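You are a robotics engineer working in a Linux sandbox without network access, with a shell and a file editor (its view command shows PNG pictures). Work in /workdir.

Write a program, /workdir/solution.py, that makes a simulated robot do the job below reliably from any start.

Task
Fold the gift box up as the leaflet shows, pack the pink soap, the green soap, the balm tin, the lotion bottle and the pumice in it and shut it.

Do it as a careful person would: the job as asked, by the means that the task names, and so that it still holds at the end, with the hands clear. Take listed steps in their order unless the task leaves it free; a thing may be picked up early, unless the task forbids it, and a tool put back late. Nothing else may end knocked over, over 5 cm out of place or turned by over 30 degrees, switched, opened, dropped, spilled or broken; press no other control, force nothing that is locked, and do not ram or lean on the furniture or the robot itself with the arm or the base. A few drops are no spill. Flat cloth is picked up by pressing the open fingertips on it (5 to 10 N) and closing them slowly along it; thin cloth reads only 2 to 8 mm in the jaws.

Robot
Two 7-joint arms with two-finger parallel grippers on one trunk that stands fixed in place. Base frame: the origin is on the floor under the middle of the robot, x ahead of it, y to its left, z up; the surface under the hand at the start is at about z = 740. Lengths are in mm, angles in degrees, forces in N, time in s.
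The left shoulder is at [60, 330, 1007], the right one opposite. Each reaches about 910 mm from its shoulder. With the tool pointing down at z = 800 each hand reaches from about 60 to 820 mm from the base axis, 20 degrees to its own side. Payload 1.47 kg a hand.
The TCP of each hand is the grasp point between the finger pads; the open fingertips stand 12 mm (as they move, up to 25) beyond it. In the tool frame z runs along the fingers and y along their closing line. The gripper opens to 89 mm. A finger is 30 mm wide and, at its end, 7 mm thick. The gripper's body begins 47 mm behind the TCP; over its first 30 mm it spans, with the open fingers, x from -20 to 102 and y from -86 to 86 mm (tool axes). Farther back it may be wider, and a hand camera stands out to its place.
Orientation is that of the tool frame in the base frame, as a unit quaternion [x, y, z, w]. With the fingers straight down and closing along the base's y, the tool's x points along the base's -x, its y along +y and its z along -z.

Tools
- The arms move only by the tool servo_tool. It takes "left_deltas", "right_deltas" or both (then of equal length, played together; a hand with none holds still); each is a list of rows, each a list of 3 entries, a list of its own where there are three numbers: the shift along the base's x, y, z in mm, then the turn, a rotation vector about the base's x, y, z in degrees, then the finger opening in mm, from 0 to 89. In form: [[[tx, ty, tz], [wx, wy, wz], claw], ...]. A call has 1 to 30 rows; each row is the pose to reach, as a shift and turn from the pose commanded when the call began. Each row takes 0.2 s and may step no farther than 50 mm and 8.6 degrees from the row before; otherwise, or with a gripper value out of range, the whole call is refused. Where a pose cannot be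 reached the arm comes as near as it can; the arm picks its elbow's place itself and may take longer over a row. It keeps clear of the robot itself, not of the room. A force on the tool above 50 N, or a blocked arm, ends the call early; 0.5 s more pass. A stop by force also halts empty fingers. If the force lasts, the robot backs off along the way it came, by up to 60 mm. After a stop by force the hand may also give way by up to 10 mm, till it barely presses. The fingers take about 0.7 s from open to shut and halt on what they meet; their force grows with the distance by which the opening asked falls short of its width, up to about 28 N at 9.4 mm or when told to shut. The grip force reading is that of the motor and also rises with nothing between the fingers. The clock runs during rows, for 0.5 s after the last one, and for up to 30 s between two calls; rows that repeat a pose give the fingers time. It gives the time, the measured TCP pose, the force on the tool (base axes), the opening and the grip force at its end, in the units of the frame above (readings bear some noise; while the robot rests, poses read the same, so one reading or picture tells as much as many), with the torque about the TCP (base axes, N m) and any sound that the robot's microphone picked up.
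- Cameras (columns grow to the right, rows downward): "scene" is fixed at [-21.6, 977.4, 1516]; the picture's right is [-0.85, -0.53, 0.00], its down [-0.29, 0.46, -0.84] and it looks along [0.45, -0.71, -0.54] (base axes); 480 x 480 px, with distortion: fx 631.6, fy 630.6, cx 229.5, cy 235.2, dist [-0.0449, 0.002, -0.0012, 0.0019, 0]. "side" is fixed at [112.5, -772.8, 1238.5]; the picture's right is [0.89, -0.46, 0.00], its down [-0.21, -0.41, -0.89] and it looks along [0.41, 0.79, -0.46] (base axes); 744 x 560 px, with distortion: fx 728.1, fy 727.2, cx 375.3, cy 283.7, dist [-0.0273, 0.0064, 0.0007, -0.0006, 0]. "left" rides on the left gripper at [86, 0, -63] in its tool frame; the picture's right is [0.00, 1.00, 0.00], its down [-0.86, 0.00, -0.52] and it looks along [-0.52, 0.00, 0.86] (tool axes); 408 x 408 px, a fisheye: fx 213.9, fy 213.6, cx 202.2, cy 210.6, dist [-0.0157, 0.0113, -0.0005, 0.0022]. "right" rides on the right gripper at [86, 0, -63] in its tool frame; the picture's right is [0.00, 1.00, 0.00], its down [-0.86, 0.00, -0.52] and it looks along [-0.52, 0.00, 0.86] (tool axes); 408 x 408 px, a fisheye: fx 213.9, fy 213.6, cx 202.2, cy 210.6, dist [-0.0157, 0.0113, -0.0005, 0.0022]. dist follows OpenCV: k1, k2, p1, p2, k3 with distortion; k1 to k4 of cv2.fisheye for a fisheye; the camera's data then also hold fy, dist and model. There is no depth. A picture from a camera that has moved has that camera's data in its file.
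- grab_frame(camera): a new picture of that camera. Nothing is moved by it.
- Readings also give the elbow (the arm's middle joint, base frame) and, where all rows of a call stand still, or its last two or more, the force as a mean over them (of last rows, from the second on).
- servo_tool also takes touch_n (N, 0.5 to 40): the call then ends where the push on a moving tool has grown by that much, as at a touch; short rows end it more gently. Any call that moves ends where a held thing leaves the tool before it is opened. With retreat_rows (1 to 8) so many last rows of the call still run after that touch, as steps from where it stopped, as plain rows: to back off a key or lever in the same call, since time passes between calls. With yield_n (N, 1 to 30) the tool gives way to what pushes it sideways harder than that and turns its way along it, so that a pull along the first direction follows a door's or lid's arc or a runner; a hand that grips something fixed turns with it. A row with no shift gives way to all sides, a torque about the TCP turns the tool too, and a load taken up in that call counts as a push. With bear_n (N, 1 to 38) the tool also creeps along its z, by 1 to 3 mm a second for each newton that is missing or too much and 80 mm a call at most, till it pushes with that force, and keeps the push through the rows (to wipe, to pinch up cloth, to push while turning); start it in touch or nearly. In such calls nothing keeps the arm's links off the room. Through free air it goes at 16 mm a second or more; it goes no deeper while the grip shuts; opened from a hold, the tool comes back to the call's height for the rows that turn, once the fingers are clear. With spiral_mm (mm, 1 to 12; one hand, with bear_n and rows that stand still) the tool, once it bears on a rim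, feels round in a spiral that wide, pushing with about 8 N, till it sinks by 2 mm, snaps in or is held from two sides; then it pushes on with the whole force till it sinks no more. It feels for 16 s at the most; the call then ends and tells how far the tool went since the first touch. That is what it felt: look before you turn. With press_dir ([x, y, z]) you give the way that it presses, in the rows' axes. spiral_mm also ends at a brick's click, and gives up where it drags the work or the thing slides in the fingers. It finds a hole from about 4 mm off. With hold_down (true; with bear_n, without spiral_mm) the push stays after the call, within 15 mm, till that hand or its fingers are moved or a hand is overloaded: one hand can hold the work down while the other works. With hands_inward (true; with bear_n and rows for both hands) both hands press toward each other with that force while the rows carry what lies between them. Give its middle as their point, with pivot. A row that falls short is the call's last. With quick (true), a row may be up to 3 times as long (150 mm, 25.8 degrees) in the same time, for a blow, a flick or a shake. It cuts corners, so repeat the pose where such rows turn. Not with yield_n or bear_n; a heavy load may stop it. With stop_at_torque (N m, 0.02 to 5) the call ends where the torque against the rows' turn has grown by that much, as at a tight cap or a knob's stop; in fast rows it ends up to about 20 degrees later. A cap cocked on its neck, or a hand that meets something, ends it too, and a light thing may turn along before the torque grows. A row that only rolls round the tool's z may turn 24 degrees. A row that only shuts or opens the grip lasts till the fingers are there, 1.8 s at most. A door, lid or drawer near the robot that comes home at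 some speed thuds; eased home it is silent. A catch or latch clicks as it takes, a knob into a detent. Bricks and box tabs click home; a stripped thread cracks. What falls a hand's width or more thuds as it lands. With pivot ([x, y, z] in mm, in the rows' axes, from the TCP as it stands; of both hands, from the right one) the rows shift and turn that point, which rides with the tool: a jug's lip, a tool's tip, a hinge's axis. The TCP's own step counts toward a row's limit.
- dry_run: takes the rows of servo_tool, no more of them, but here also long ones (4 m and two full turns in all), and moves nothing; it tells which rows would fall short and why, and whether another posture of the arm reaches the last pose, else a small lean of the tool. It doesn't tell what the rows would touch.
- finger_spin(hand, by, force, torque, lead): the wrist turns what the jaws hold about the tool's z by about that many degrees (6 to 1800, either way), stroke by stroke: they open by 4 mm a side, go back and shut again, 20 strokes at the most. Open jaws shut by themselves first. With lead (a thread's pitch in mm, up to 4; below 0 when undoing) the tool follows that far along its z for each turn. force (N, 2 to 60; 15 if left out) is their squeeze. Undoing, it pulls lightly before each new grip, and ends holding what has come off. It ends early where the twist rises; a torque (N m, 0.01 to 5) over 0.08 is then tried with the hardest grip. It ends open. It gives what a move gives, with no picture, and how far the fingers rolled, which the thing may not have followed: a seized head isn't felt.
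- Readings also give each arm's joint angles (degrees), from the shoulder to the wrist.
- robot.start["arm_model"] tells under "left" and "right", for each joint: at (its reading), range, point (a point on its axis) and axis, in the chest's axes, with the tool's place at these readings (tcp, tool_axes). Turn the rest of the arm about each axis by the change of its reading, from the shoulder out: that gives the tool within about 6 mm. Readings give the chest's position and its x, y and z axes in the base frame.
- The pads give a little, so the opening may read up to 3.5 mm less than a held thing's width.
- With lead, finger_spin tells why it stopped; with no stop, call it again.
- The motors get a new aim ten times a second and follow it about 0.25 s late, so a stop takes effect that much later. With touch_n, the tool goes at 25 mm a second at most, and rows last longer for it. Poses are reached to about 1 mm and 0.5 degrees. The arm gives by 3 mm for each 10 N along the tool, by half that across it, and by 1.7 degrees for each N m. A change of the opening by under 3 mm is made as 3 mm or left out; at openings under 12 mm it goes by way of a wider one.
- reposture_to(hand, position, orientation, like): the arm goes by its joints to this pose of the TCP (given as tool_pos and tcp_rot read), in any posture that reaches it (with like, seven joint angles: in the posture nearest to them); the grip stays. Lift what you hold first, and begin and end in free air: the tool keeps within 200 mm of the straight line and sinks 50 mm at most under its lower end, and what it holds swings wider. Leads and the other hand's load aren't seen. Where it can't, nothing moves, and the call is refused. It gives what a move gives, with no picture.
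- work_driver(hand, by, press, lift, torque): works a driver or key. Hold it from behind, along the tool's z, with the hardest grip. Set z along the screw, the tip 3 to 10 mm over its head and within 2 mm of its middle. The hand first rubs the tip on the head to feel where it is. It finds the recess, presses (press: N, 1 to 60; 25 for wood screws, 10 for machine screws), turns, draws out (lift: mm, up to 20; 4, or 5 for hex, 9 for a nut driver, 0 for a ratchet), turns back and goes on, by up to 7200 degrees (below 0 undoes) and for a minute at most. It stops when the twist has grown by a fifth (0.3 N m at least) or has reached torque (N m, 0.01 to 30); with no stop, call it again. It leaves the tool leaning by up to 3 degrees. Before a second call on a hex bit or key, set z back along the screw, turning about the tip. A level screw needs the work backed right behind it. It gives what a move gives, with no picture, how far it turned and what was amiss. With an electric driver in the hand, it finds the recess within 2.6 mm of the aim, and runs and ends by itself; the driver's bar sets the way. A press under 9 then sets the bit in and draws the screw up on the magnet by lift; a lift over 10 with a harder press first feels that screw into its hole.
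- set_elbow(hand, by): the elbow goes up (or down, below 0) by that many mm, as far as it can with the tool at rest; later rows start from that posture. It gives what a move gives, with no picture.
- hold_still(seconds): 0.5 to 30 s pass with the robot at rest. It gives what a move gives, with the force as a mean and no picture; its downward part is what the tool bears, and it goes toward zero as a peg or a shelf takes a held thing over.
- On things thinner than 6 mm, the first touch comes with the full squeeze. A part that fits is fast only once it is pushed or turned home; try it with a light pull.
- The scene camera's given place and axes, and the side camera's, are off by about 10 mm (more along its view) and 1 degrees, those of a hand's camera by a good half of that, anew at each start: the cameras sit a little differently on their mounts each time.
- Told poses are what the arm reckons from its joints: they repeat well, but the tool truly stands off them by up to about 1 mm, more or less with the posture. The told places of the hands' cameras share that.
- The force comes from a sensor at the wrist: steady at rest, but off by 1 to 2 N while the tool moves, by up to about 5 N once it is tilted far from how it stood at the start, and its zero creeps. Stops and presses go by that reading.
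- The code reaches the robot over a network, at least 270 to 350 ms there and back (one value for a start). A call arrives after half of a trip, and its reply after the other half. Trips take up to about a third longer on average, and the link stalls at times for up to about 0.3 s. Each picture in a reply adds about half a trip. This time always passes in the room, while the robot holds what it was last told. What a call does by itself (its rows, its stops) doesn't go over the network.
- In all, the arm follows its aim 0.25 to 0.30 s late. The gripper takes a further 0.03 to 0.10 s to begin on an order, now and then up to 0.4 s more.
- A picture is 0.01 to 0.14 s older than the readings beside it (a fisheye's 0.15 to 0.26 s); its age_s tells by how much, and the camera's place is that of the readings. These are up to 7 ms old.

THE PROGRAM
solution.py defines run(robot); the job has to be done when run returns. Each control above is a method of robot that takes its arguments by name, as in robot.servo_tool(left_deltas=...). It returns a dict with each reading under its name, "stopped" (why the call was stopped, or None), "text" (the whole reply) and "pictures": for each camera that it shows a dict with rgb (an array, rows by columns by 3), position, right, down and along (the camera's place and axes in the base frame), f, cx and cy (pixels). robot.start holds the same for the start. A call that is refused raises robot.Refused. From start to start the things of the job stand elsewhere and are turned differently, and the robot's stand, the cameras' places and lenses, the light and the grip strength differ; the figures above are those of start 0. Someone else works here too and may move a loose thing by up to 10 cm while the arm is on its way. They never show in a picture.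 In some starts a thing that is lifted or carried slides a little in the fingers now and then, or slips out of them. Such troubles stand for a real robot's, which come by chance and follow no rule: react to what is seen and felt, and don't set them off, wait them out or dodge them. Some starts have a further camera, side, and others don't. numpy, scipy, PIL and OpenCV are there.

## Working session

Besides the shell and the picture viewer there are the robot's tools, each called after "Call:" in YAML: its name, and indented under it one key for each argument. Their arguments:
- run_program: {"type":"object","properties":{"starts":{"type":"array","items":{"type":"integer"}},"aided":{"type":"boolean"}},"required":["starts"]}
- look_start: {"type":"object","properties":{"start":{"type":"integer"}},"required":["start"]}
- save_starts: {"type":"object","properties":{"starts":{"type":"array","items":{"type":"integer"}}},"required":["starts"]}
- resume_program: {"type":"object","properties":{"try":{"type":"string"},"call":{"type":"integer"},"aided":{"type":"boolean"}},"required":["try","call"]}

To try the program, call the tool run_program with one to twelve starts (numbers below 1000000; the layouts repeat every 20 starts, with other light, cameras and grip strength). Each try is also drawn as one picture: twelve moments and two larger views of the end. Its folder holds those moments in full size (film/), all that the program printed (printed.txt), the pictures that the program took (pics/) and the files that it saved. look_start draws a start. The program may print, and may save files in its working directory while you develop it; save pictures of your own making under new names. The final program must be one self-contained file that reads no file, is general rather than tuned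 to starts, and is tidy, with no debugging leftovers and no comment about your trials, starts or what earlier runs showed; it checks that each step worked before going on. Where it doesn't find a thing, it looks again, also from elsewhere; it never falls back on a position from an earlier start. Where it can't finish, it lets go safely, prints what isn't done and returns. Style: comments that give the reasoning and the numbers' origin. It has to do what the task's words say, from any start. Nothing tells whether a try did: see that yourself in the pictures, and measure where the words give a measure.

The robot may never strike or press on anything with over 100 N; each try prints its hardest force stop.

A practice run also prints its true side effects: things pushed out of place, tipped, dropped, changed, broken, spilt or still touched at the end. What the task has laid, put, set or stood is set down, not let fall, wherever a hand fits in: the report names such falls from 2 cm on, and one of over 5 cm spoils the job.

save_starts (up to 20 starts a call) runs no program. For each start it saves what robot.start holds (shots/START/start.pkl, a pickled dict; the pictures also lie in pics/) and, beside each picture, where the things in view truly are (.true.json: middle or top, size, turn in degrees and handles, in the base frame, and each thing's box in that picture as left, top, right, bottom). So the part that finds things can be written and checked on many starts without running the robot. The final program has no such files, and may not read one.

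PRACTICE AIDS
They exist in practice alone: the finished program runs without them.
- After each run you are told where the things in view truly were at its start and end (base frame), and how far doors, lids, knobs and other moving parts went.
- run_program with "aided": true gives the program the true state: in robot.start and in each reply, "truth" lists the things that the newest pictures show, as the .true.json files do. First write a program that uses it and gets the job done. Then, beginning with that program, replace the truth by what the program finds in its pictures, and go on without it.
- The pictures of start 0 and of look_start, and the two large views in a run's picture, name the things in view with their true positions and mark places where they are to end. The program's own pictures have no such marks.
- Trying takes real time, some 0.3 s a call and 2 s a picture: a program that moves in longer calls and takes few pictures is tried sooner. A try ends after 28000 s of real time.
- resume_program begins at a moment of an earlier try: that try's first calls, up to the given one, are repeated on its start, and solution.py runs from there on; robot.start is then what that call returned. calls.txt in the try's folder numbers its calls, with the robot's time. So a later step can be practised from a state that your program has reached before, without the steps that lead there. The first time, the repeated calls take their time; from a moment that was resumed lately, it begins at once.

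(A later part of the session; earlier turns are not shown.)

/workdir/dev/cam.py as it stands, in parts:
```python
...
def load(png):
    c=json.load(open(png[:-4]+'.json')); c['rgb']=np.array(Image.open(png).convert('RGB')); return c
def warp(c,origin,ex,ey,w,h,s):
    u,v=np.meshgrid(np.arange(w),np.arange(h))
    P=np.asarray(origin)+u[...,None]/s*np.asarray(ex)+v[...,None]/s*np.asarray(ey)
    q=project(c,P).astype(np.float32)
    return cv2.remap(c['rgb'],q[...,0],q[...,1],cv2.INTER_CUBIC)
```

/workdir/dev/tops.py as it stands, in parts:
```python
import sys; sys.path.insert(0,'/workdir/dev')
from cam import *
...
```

View /workdir/m.png

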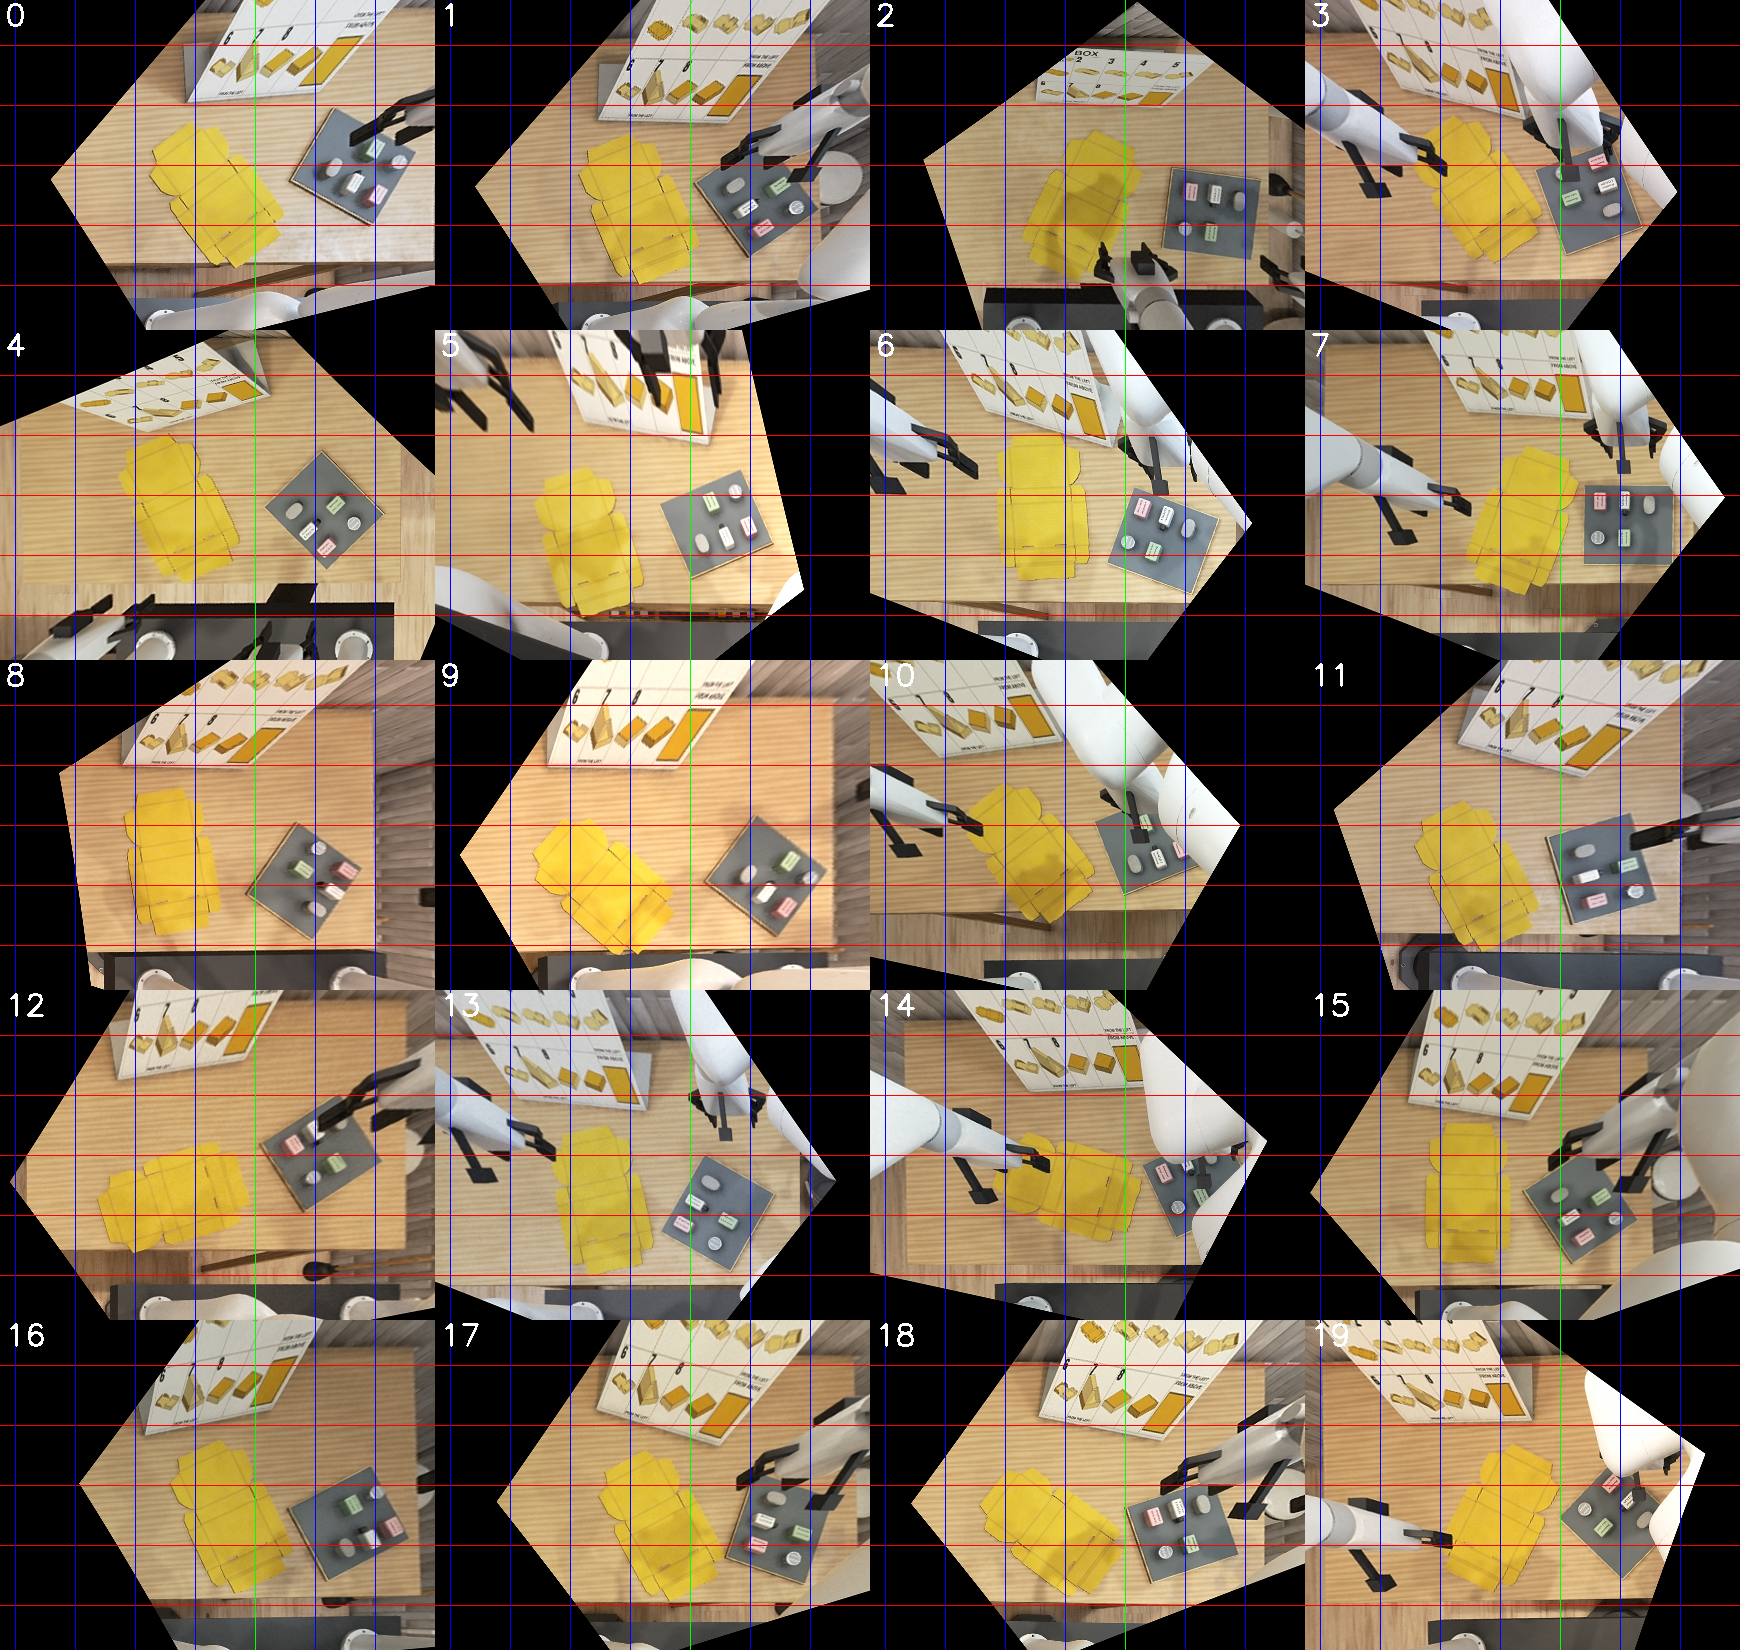

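```bash
cd /workdir; for d in runs/00[1-9]*; do echo $d $(ls $d/pics/*.png 2>/dev/null | wc -l); done; ls runs/001_start0/pics/*.png; cat runs/001_start0/solution.py | tail -30; cat dev/e2.py dev/e3.py dev/e4.py | cut -c1-200
```

```text
runs/002_start0 16
runs/003_start0 15
runs/004_start0 9
runs/005_start0 7
runs/006_start0 2
runs/007_start0 2
runs/008_start0 8
runs/009_start0 2
def run(robot):
    g=Rig(robot)
    g.look('side')
    C,yaw=g.box(); X=U(yaw); Y=U(yaw+90)
    B=lambda x,y,z:C+x*X+y*Y+z*Z
    g.play({'left':[(None,None,None)]*3},bear_n=22,hold_down=True,press_dir=[0,0,-1])
    for name,R,w,off,push in (('side',ori(yaw),0,np.array([-15,0,23.6]),8),('pad7',ori(yaw+90,7,yaw),45,np.array([0,22.5,23.8]),4),('pad7',ori(yaw+90,7,yaw),45,np.array([0,22.5,23.8]),8)):
        o=R@off; lo=0 if w==0 else 0.85
        g.go('right',B(153,0,15)-o,R,w); F0=g.F('right')
        def log(tag):
            p,Rm=g.pose('right'); t=p+Rm@off-C; c=g.cmd['right'][0]+o-C; F=g.F('right')-F0; a=g.T['right side']['now']; ar=math.radians(a)
            print(f"[{g.n}] {name} {tag} tip {t@X:.1f} {t[2]:.1f} cmd {c@X:.1f} {c[2]:.1f} F {F@X:.1f} {F[2]:.1f} ang {a} Fperp {F@X*math.sin(ar)-F[2]*math.cos(ar):.2f} corner {96.5+47.8*math.cos(ar)+
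        g.go('right',B(150,0,lo-1)-o,step=4); log('table')
        g.go('right',B(144.3-push,0,lo-1)-o,step=2); log('push')
        for t in (4,8,12,18,25,35):
            a=math.radians(t); r=47.8-push
            g.go('right',B(96.5+r*math.cos(a),0,lo+47.8*math.sin(a))-o,step=1.5); log(t)
            if t>8 and g.T['right side']['now']<1: break
        if g.T['right side']['now']>20: break
        g.by('right',X*30+Z*10); g.angles()
    g.look('side'); g.angles()
def run(robot):
    g=Rig(robot); g.look('side'); b=truebox(g)
    hold(g,'right',b,10,0,0,15,0)
    b=truebox(g); h='left'
    raise_edge(g,h,b,(-96.5,0),180,47.8,11)
    overfold(g,h,b,(-96.5,0),180,47.8,132,(10,))
    fold_ear(g,'left',b,-1,-1,155)
    fold_ear(g,'left',b,-1,1,155)
    travel(g,'left',b.at(-170,0,130),b.ori(180))
    g.look('side');g.angles()
def run(robot):
    g=Rig(robot); h='left'; b=Box((436,160),-58); part='left side'; L=47.8; half=15
    n=b.dir(180); H=b.at(-96.5,0); F0=0
    def log(tag):
        p,Rm=g.pose(h); t=tip(g,h); F=g.F(h)-F0
        print(f'  {tag:6s} r {(t-H)@n-half:5.1f} z {t[2]-TABLE:5.2f} Fn {F@n:5.1f} Fz {F[2]:5.1f} Ft {F@np.cross(Z,n):5.1f} tilt {math.degrees(math.asin(-Rm[:,2]@n)):5.2f} {math.degrees(math.asin(-Rm[
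    p,R=g.cmd[h]; log('start')
    g.play({h:[(p,R,0)]*3+[(p+n*L*(cosd(t)-1)+Z*L*sind(t),R,0) for t in np.arange(2,42.1,2)]},bear_n=11,press_dir=(-n).tolist()); log('arc')
    g.look('left'); g.look('scene'); log('end')ls: cannot access 'runs/001_start0/pics/*.png': No such file or directory
cat: runs/001_start0/solution.py: No such file or directory
```

```bash
cd /workdir; ls runs | head -12; ls runs/002_start0/pics/*.png; tail -25 runs/002_start0/solution.py; for r in 012 015 016 017 018 019 020 021 022 023; do echo == $r; sed -n '/^def run/,$p' runs/${r}_start0/solution.py | cut -c1-170; done 2>/dev/null | head -150
```

```text
002_start0
003_start0
004_start0
005_start0
006_start0
007_start0
008_start0
009_start0
010_start0
011_start0
012_start0
013_start0
runs/002_start0/pics/000_left.png
runs/002_start0/pics/000_right.png
runs/002_start0/pics/000_scene.png
runs/002_start0/pics/000_side.png
runs/002_start0/pics/003_left.png
runs/002_start0/pics/006_left.png
runs/002_start0/pics/008_left.png
runs/002_start0/pics/010_left.png
runs/002_start0/pics/013_left.png
runs/002_start0/pics/015_left.png
runs/002_start0/pics/017_left.png
runs/002_start0/pics/020_left.png
runs/002_start0/pics/024_left.png
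runs/002_start0/pics/026_left.png
runs/002_start0/pics/028_left.png
runs/002_start0/pics/031_left.png
            s.cmd[h]=(s.cmd[h][0]+d*m/n,Rot.from_rotvec(w*m/n,degrees=True).as_matrix()@s.cmd[h][1])
            if s.last['stopped']:
                s.cmd[h]=s.pose(h); break
            if m==n: break
        return s.last
    def say(s,tag,h):
        L=s.last; p,R=s.pose(h)
        print(tag,h,'t',L['time'],'p',p,'err',np.round(p-s.cmd[h][0],1),round(np.degrees(Rot.from_matrix(R@s.cmd[h][1].T).magnitude()),1),'F',L[h+'_contact_force'],'w',L[h+'_width'],L[h+'_gripper_force'],L['stopped'])
CAM=np.array([86,0,-63.])
def run(robot):
    g=Rig(robot)
    r=g.go('right',[350,-420,1040]); print(r['text']); print(r.keys(), list(r['pictures']))
    n=np.array([-0.88,0,0.47]); up=np.array([0.47,0,0.88])
    R=rv([0,1,0],-25)@DOWN
    for v in (205,95):
        for y in (200,120,40,-40):
            c=np.array([845,y,740])+up*v+n*165+up*0
            g.go('left',c-R@CAM,R); g.say('look','left')
            robot.grab_frame(camera='left')
    g.go('left',[500,100,1000],DOWN)
    R=rv([0,1,0],31)@DOWN
    for c in ([453,130,960],[400,90,900],[600,240,940],[530,190,1040]):
        g.go('left',np.array(c)-R@CAM,R); g.say('look','left')
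        r=robot.grab_frame(camera='left')
    print(r['text']); print(r.get('truth'))
== 012
def run(robot):
    g=Rig(robot); g.look('side'); b=truebox(g)
    hold(g,'right',b,10,0,0,15,0)
    b=truebox(g); h='left'
    raise_edge(g,h,b,(-96.5,0),180,47.8,11)
    overfold(g,h,b,(-96.5,0),180,47.8,132,(10,))
    fold_ear(g,'left',b,-1,-1,155)
    fold_ear(g,'left',b,-1,1,155)
    travel(g,'left',b.at(-170,0,130),b.ori(180))
    g.look('side');g.angles()
== 015
def run(robot):
    g=Rig(robot); g.look('side'); b=truebox(g); h='left'
    for mode in ['bear2','bear','pos']:
        mini(g,h,truebox(g),(-96.5,0),180,47.8,6,mode)
== 016
def run(robot):
    g=Rig(robot); g.look('side'); b=truebox(g); h='left'
    for mode in ['pos']:
        mini(g,h,truebox(g),(-96.5,0),180,47.8,6,mode)
== 017
def run(robot):
    g=Rig(robot); g.look('side'); b=truebox(g); h='left'
    for to,da,bear in [(42,2,11),(42,2,0),(24,2,11),(24,2,0),(12,2,0)]:
        if mini(g,h,truebox(g),(-96.5,0),180,47.8,6,to,da,bear=bear): break
== 018
def run(robot):
    g=Rig(robot); h='left'; b=Box((436,160),-58); part='left side'; L=47.8; half=15
    n=b.dir(180); H=b.at(-96.5,0); F0=0
    def log(tag):
        p,Rm=g.pose(h); t=tip(g,h); F=g.F(h)-F0
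        print(f'  {tag:6s} r {(t-H)@n-half:5.1f} z {t[2]-TABLE:5.2f} Fn {F@n:5.1f} Fz {F[2]:5.1f} Ft {F@np.cross(Z,n):5.1f} tilt {math.degrees(math.asin(-Rm[:,2]@n)):5.2f
    p,R=g.cmd[h]; log('start')
    g.play({h:[(p,R,0)]*3+[(p+n*L*(cosd(t)-1)+Z*L*sind(t),R,0) for t in np.arange(2,10.1,2)]},bear_n=11,press_dir=(-n).tolist()); log('arc')
    print(g.last['text'])
    g.look('left'); g.look('scene'); log('end')
== 019
def run(robot):
    g=Rig(robot); h='left'; b=Box((436,160),-58); part='left side'; L=47.8; half=15
    n=b.dir(180); H=b.at(-96.5,0); F0=0
    def log(tag):
        p,Rm=g.pose(h); t=tip(g,h); F=g.F(h)-F0
        print(f'  {tag:6s} r {(t-H)@n-half:5.1f} z {t[2]-TABLE:5.2f} Fn {F@n:5.1f} Fz {F[2]:5.1f} Ft {F@np.cross(Z,n):5.1f} tilt {math.degrees(math.asin(-Rm[:,2]@n)):5.2f
    p,R=g.cmd[h]; log('start')
    g.play({h:[(p,R,0)]*3+[(p+n*L*(cosd(t)-1)+Z*L*sind(t),R,0) for t in np.arange(2,42.1,2)]},bear_n=11,press_dir=(-n).tolist()); log('arc')
    g.look('left'); g.look('scene'); log('end')
== 020
def run(robot):
    g=Rig(robot); g.look('side'); b=truebox(g); h='left'
    fold_flap(g,h,b,(-96.5,0),180,47.8,130,10,part='left side')
    fold_ear(g,'left',b,-1,-1,155)
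    fold_ear(g,'left',b,-1,1,155)
    travel(g,'left',b.at(-170,0,130),b.ori(180))
    release(g,'right')
    g.look('side');g.angles()
== 021
def run(robot):
    g=Rig(robot); g.look('side'); b=truebox(g); h='right'
    hold(g,'left',b,0,48,90,30,90)
    travel(g,h,b.at(0,-198,100),b.ori(-90)); g.look('right'); print(list(g.T))
    b=truebox(g)
    fold_flap(g,h,b,(0,-74.4),-90,101.6,90,part='front wall',rr=0.82,back=False,push=9,slow=(2,5,10,15,22,32,45)); g.angles()
    g.look('side'); g.look('scene'); g.look('right')
    R=b.ori(-90)
    def log(tag):
        F=g.F(h); print(f'  [{g.n}] {tag} tip',b.local(tip(g,h)),'F',np.array([F@b.X,F@b.Y,F[2]]),{k:g.T[k]['now'] for k in ['front wall','wall top','inner wall','left si
    log('up')
    d=38
    for f in range(10,91,10):
        g.go(h,tcp(b.at(0,-74.4+d*sind(f)-1.3*cosd(f)-15,48.5+d*cosd(f)+1.3*sind(f)),R),R,step=3); log(f)
    g.look('side'); g.look('scene'); g.look('right')
== 022
def run(robot):
    g=Rig(robot); h='right'; g.look('right'); b=truebox(g)
    fold_flap(g,h,b,(0,-121.6),-90,54.4,135,part='front wall,wall top,inner wall',push=12); 
    g.look('scene'); g.look('right')
    b=truebox(g)
    fold_flap(g,h,b,(0,-74.4),-90,48.5,90,part='front wall,wall top,inner wall',push=12,back=False)
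    state(g,b,h,'up',FRONT)
    g.look('side'); g.look('scene'); g.look('right')
== 023
def run(robot):
    g=Rig(robot); h='right'; g.look('right'); b=truebox(g)
    fold_flap(g,h,b,(0,-74.4),-90,55.5,90,part='front wall,wall top,inner wall',push=12,back=False,near=True,rr=0.62)
    state(g,b,h,'up',FRONT)
    g.look('side'); g.look('scene'); g.look('right')
```

```bash
cd /workdir; cat > dev/t.py <<'E'
import sys; sys.path.insert(0,'/workdir/dev')
from cam import *
import math
U=lambda a:np.array([math.cos(math.radians(a)),math.sin(math.radians(a)),0])
C=np.array([453,130,742.6]); X=U(-54); Y=U(36)
c=load('/workdir/runs/002_start0/pics/031_left.png'); print({k:v for k,v in c.items() if k!='rgb'})
outs=[]
for n in ('024','028'):
    c=load(f'/workdir/runs/002_start0/pics/{n}_left.png')
    s=3; im=warp(c,C-160*X+320*Y,X,-Y,320*s,520*s,s).copy()
    for x in range(-150,151,50): cv2.line(im,((x+160)*s,0),((x+160)*s,im.shape[0]),(0,0,255),1); cv2.putText(im,str(x),((x+160)*s,15),0,.5,(0,0,0),1)
    for y in range(-200,301,50): cv2.line(im,(0,(320-y)*s),(im.shape[1],(320-y)*s),(0,0,255),1); cv2.putText(im,str(y),(0,(320-y)*s),0,.5,(0,0,0),1)
    outs.append(im)
Image.fromarray(np.hstack(outs)).save('/workdir/m.png')
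E
python3 dev/t.py; cat runs/020_start0/printed.txt | cut -c1-200; for r in 024 025 026 027; do sed -n '/^def run/,$p' runs/${r}_start0/solution.py | cut -c1-170 | head -20; done | head -5; cat runs/028_start0/printed.txt | cut -c1-230
```

```text
{'position': [456.8, 381.9, 1044.6], 'right': [-0.0041, 1.0, -0.0015], 'down': [0.998, 0.004, -0.0622], 'along': [-0.0623, -0.0017, -0.9981], 'f': 213.9, 'cx': 202.2, 'cy': 210.6, 'fy': 213.6, 'dist': [-0.0157, 0.0113, -0.0005, 0.0022], 'model': 'fisheye', 'age_s': 0.196}
  [3] table  r  55.1 z  0.80 Fn   0.0 Fz  -0.2 Ft   0.0 ang 0.2 [436.0, 160.0, 741.0] 137.4
  [4] edge   r  48.3 z  0.70 Fn  13.8 Fz   5.4 Ft  -2.3 ang 0.1 [436.0, 160.0, 741.0] 139.4
  [5] up 3   r  47.5 z  1.20 Fn  11.4 Fz  -0.1 Ft  -3.4 ang 0.5 [437.0, 160.0, 741.0] 140.9
  [6] up 8   r  47.0 z  5.00 Fn  10.9 Fz  -1.0 Ft  -2.9 ang 5.2 [437.0, 160.0, 741.0] 142.3
  [7] up 13  r  46.4 z  9.10 Fn  10.3 Fz  -1.7 Ft  -1.3 ang 9.9 [437.0, 159.0, 741.0] 143.8
  [8] up 18  r  45.7 z 12.30 Fn  12.0 Fz  -1.7 Ft  -1.8 ang 13.9 [437.0, 159.0, 741.0] 145.2
  [9] up 24  r  44.0 z 16.90 Fn  12.8 Fz  -0.5 Ft   0.1 ang 19.7 [437.0, 159.0, 741.0] 146.6
  [10] up 32  r  40.8 z 24.10 Fn  12.5 Fz   1.7 Ft   1.4 ang 28.9 [437.0, 159.0, 741.0] 148.1
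  [11] up 45  r  34.1 z 33.80 Fn  13.9 Fz   6.8 Ft   1.5 ang 43.3 [438.0, 159.0, 741.0] 149.5
  [12] over   r -20.7 z 28.80 Fn   4.0 Fz   1.4 Ft  -0.8 ang 128.0 [438.0, 159.0, 741.0] 152.3
  [14] let go r  24.9 z 24.70 Fn  -0.0 Fz   0.0 Ft   0.1 ang 76.0 [438.0, 159.0, 741.0] 166.2
     {'right side': 77.8, 'right back ear': 70.7, 'right front ear': 70.7, 'left side': 76.0} [438.0, 159.0, 741.0] -58.0 0
[16] ear left t 173.2 p [362.8 194.4 777.6] err [1.4 0.2 0. ] F [-0.4, -1.1, -0.1] w 0.0 22.3 
     {'right side': 77.8, 'right back ear': 70.7, 'right front ear': 70.7, 'left side': 71.9, 'left front ear': 157.2} [438.0, 159.0, 741.0] -58.0 0
    let go {'right side': 77.8, 'right back ear': 70.7, 'right front ear': 70.7, 'left side': 71.6, 'left front ear': 81.5} [438.0, 159.0, 741.0] -58.0 0
[19] ear left t 182.7 p [441.1 243.3 776.9] err [ 1.1 -0.  -0.7] F [0.4, -0.6, 0.1] w 0.0 22.1 
     {'right side': 77.8, 'right back ear': 70.7, 'right front ear': 70.7, 'left side': 73.3, 'left back ear': 154.6, 'left front ear': 81.5} [438.0, 159.0, 741.0] -58.0 0
    let go {'right side': 77.8, 'right back ear': 70.7, 'right front ear': 70.7, 'left side': 72.5, 'left back ear': 79.9, 'left front ear': 81.5} [438.0, 159.0, 741.0] -58.0 0
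     {'right side': 77.8, 'right back ear': 70.7, 'right front ear': 70.6, 'left side': 72.5, 'left back ear': 79.8, 'left front ear': 81.4} [436.0, 157.0, 742.0] -58.0 0
def run(robot):
    g=Rig(robot); h='right'; g.look('right'); b=truebox(g); R=b.ori(-90)
    for Y,z in [(-91,59),(-75,64),(-55,71),(-52,63),(-50,57),(-36,56),(-22,55),(-23,46),(-25,37),(-30,29),(-37,23),(-44,18),(-50,15)]:
        g.go(h,tcp(b.at(0,Y,z),R),R,step=4); state(g,b,h,(Y,z),FRONT)
        if z in(37,15): g.look('side'); g.look('scene'); g.look('right')
  [2] (-22, 55) tip [ 24.4 -21.5  58.6] F [ 0.6 -3.2  6. ] w 0.0 front wall=92.8 wall top=14.7 inner wall=71.2 left side=77.6 right side=77.9 left front ear=95.3 right front ear=102.1 [441.0, 159.0, 741.0] []
  [3] (-30, 29) tip [ 24.5 -20.7  53.6] F [ 5.  -3.1 34.3] w 0.0 front wall=92.7 wall top=17.4 inner wall=75.7 left side=77.6 right side=79.8 left front ear=107.4 right front ear=103.0 [441.0, 159.0, 741.0] []
  [4] (-50, 15) tip [ 26.  -44.2  18.1] F [0.6 6.1 1.4] w 0.0 front wall=90.5 wall top=36.0 inner wall=128.2 left side=77.6 right side=89.0 left front ear=89.8 right front ear=89.9 [440.0, 159.0, 741.0] []
  [5] (-58, 9) tip [ 25.9 -48.2  16.3] F [0.8 9.2 5.4] w 0.0 front wall=90.7 wall top=44.0 inner wall=126.8 left side=77.6 right side=89.3 left front ear=89.9 right front ear=90.0 [440.0, 159.0, 741.0] []
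  [6] {'bear_n': 10, 'press_dir': [- tip [ 25.7 -51.9  14.7] F [0.6 8.6 4. ] w 0.0 front wall=90.7 wall top=53.7 inner wall=123.4 left side=77.6 right side=89.5 left front ear=90.0 right front ear=90.0 [439.0, 159.0, 741.0] []
  [7] {'bear_n': 20, 'press_dir': [0 tip [ 25.7 -52.6   3.1] F [ 4.   1.4 18.7] w 0.0 front wall=90.6 wall top=56.5 inner wall=121.7 left side=77.6 right side=89.5 left front ear=90.0 right front ear=90.0 [439.0, 159.0, 741.0] []
   ~ 8 ["left hand out of reach, approached as far as the arm can: row 15 (row 15: the arm would meet the robot's body; short by 14.0 mm and 0.0 degrees)"]
!! None ["left hand out of reach, approached as far as the arm can: row 15 (row 15: the arm would meet the robot's body; short by 14.0 mm and 0.0 degrees)"]
  [8] above tip [-90.9 -64.1  69.3] F [-0.6 -1.1  0. ] w 0.0 front wall=90.6 wall top=56.7 inner wall=121.4 left side=89.3 right side=89.5 left front ear=90.0 right front ear=90.0 [439.0, 159.0, 741.0] []
  [9] touch tip [-91.7 -64.1  56.6] F [-1.7 -1.   0.5] w 0.0 front wall=90.6 wall top=56.8 inner wall=121.3 left side=89.3 right side=89.5 left front ear=90.0 right front ear=90.0 [439.0, 159.0, 741.0] []
  [10] {'bear_n': 12, 'press_dir': [0 tip [-92.2 -63.9  55.2] F [-6.9 -3.9 11.2] w 0.0 front wall=90.5 wall top=58.9 inner wall=119.3 left side=89.3 right side=89.5 left front ear=90.0 right front ear=90.0 [439.0, 159.0, 741.0] []
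[]
  [10] worker tip [ 25.6 -52.5   3.1] F [ 4.   1.4 18.9] w 0.0 front wall=90.5 wall top=58.9 inner wall=119.3 left side=89.3 right side=89.5 left front ear=90.0 right front ear=90.0 [439.0, 159.0, 741.0] []
  [11] {'bear_n': 20, 'press_dir': [0 tip [-92.2 -63.1  54.1] F [-9.7 -4.1 19. ] w 0.0 front wall=90.5 wall top=68.6 inner wall=110.1 left side=89.1 right side=89.4 left front ear=90.1 right front ear=90.1 [439.0, 159.0, 741.0] []
[]
  [11] worker tip [ 25.6 -52.3   3. ] F [ 3.4  0.8 20.2] w 0.0 front wall=90.5 wall top=68.6 inner wall=110.1 left side=89.1 right side=89.4 left front ear=90.1 right front ear=90.1 [439.0, 159.0, 741.0] []
   ~ 12 ['heard: click, click']
  [12] {'bear_n': 30, 'press_dir': [0 tip [-92.2 -62.3  52.6] F [-12.6  -7.1  29.7] w 0.0 front wall=90.6 wall top=79.9 inner wall=100.0 left side=88.8 right side=88.8 left front ear=90.1 right front ear=90.1 [439.0, 159.0, 741.0]
['heard: click, click']
  [12] worker tip [ 25.8 -52.2   2.8] F [ 3.5  1.5 19.6] w 0.0 front wall=90.6 wall top=79.9 inner wall=100.0 left side=88.8 right side=88.8 left front ear=90.1 right front ear=90.1 [439.0, 159.0, 741.0] ['heard: click, click']
  [16] presser off tip [ 25.9 -52.2   2.8] F [ 3.7  1.1 19.7] w 0.0 front wall=89.5 wall top=79.4 inner wall=99.6 left side=88.8 right side=88.8 left front ear=89.6 right front ear=89.6 [440.0, 159.0, 741.0] []
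  [18] off tip [ 25.4 -34.3   3.4] F [ 1.3  0.1 -0.3] w 0.0 front wall=89.5 wall top=79.4 inner wall=99.6 left side=88.8 right side=88.8 left front ear=89.6 right front ear=89.6 [441.0, 160.0, 741.0] []
```

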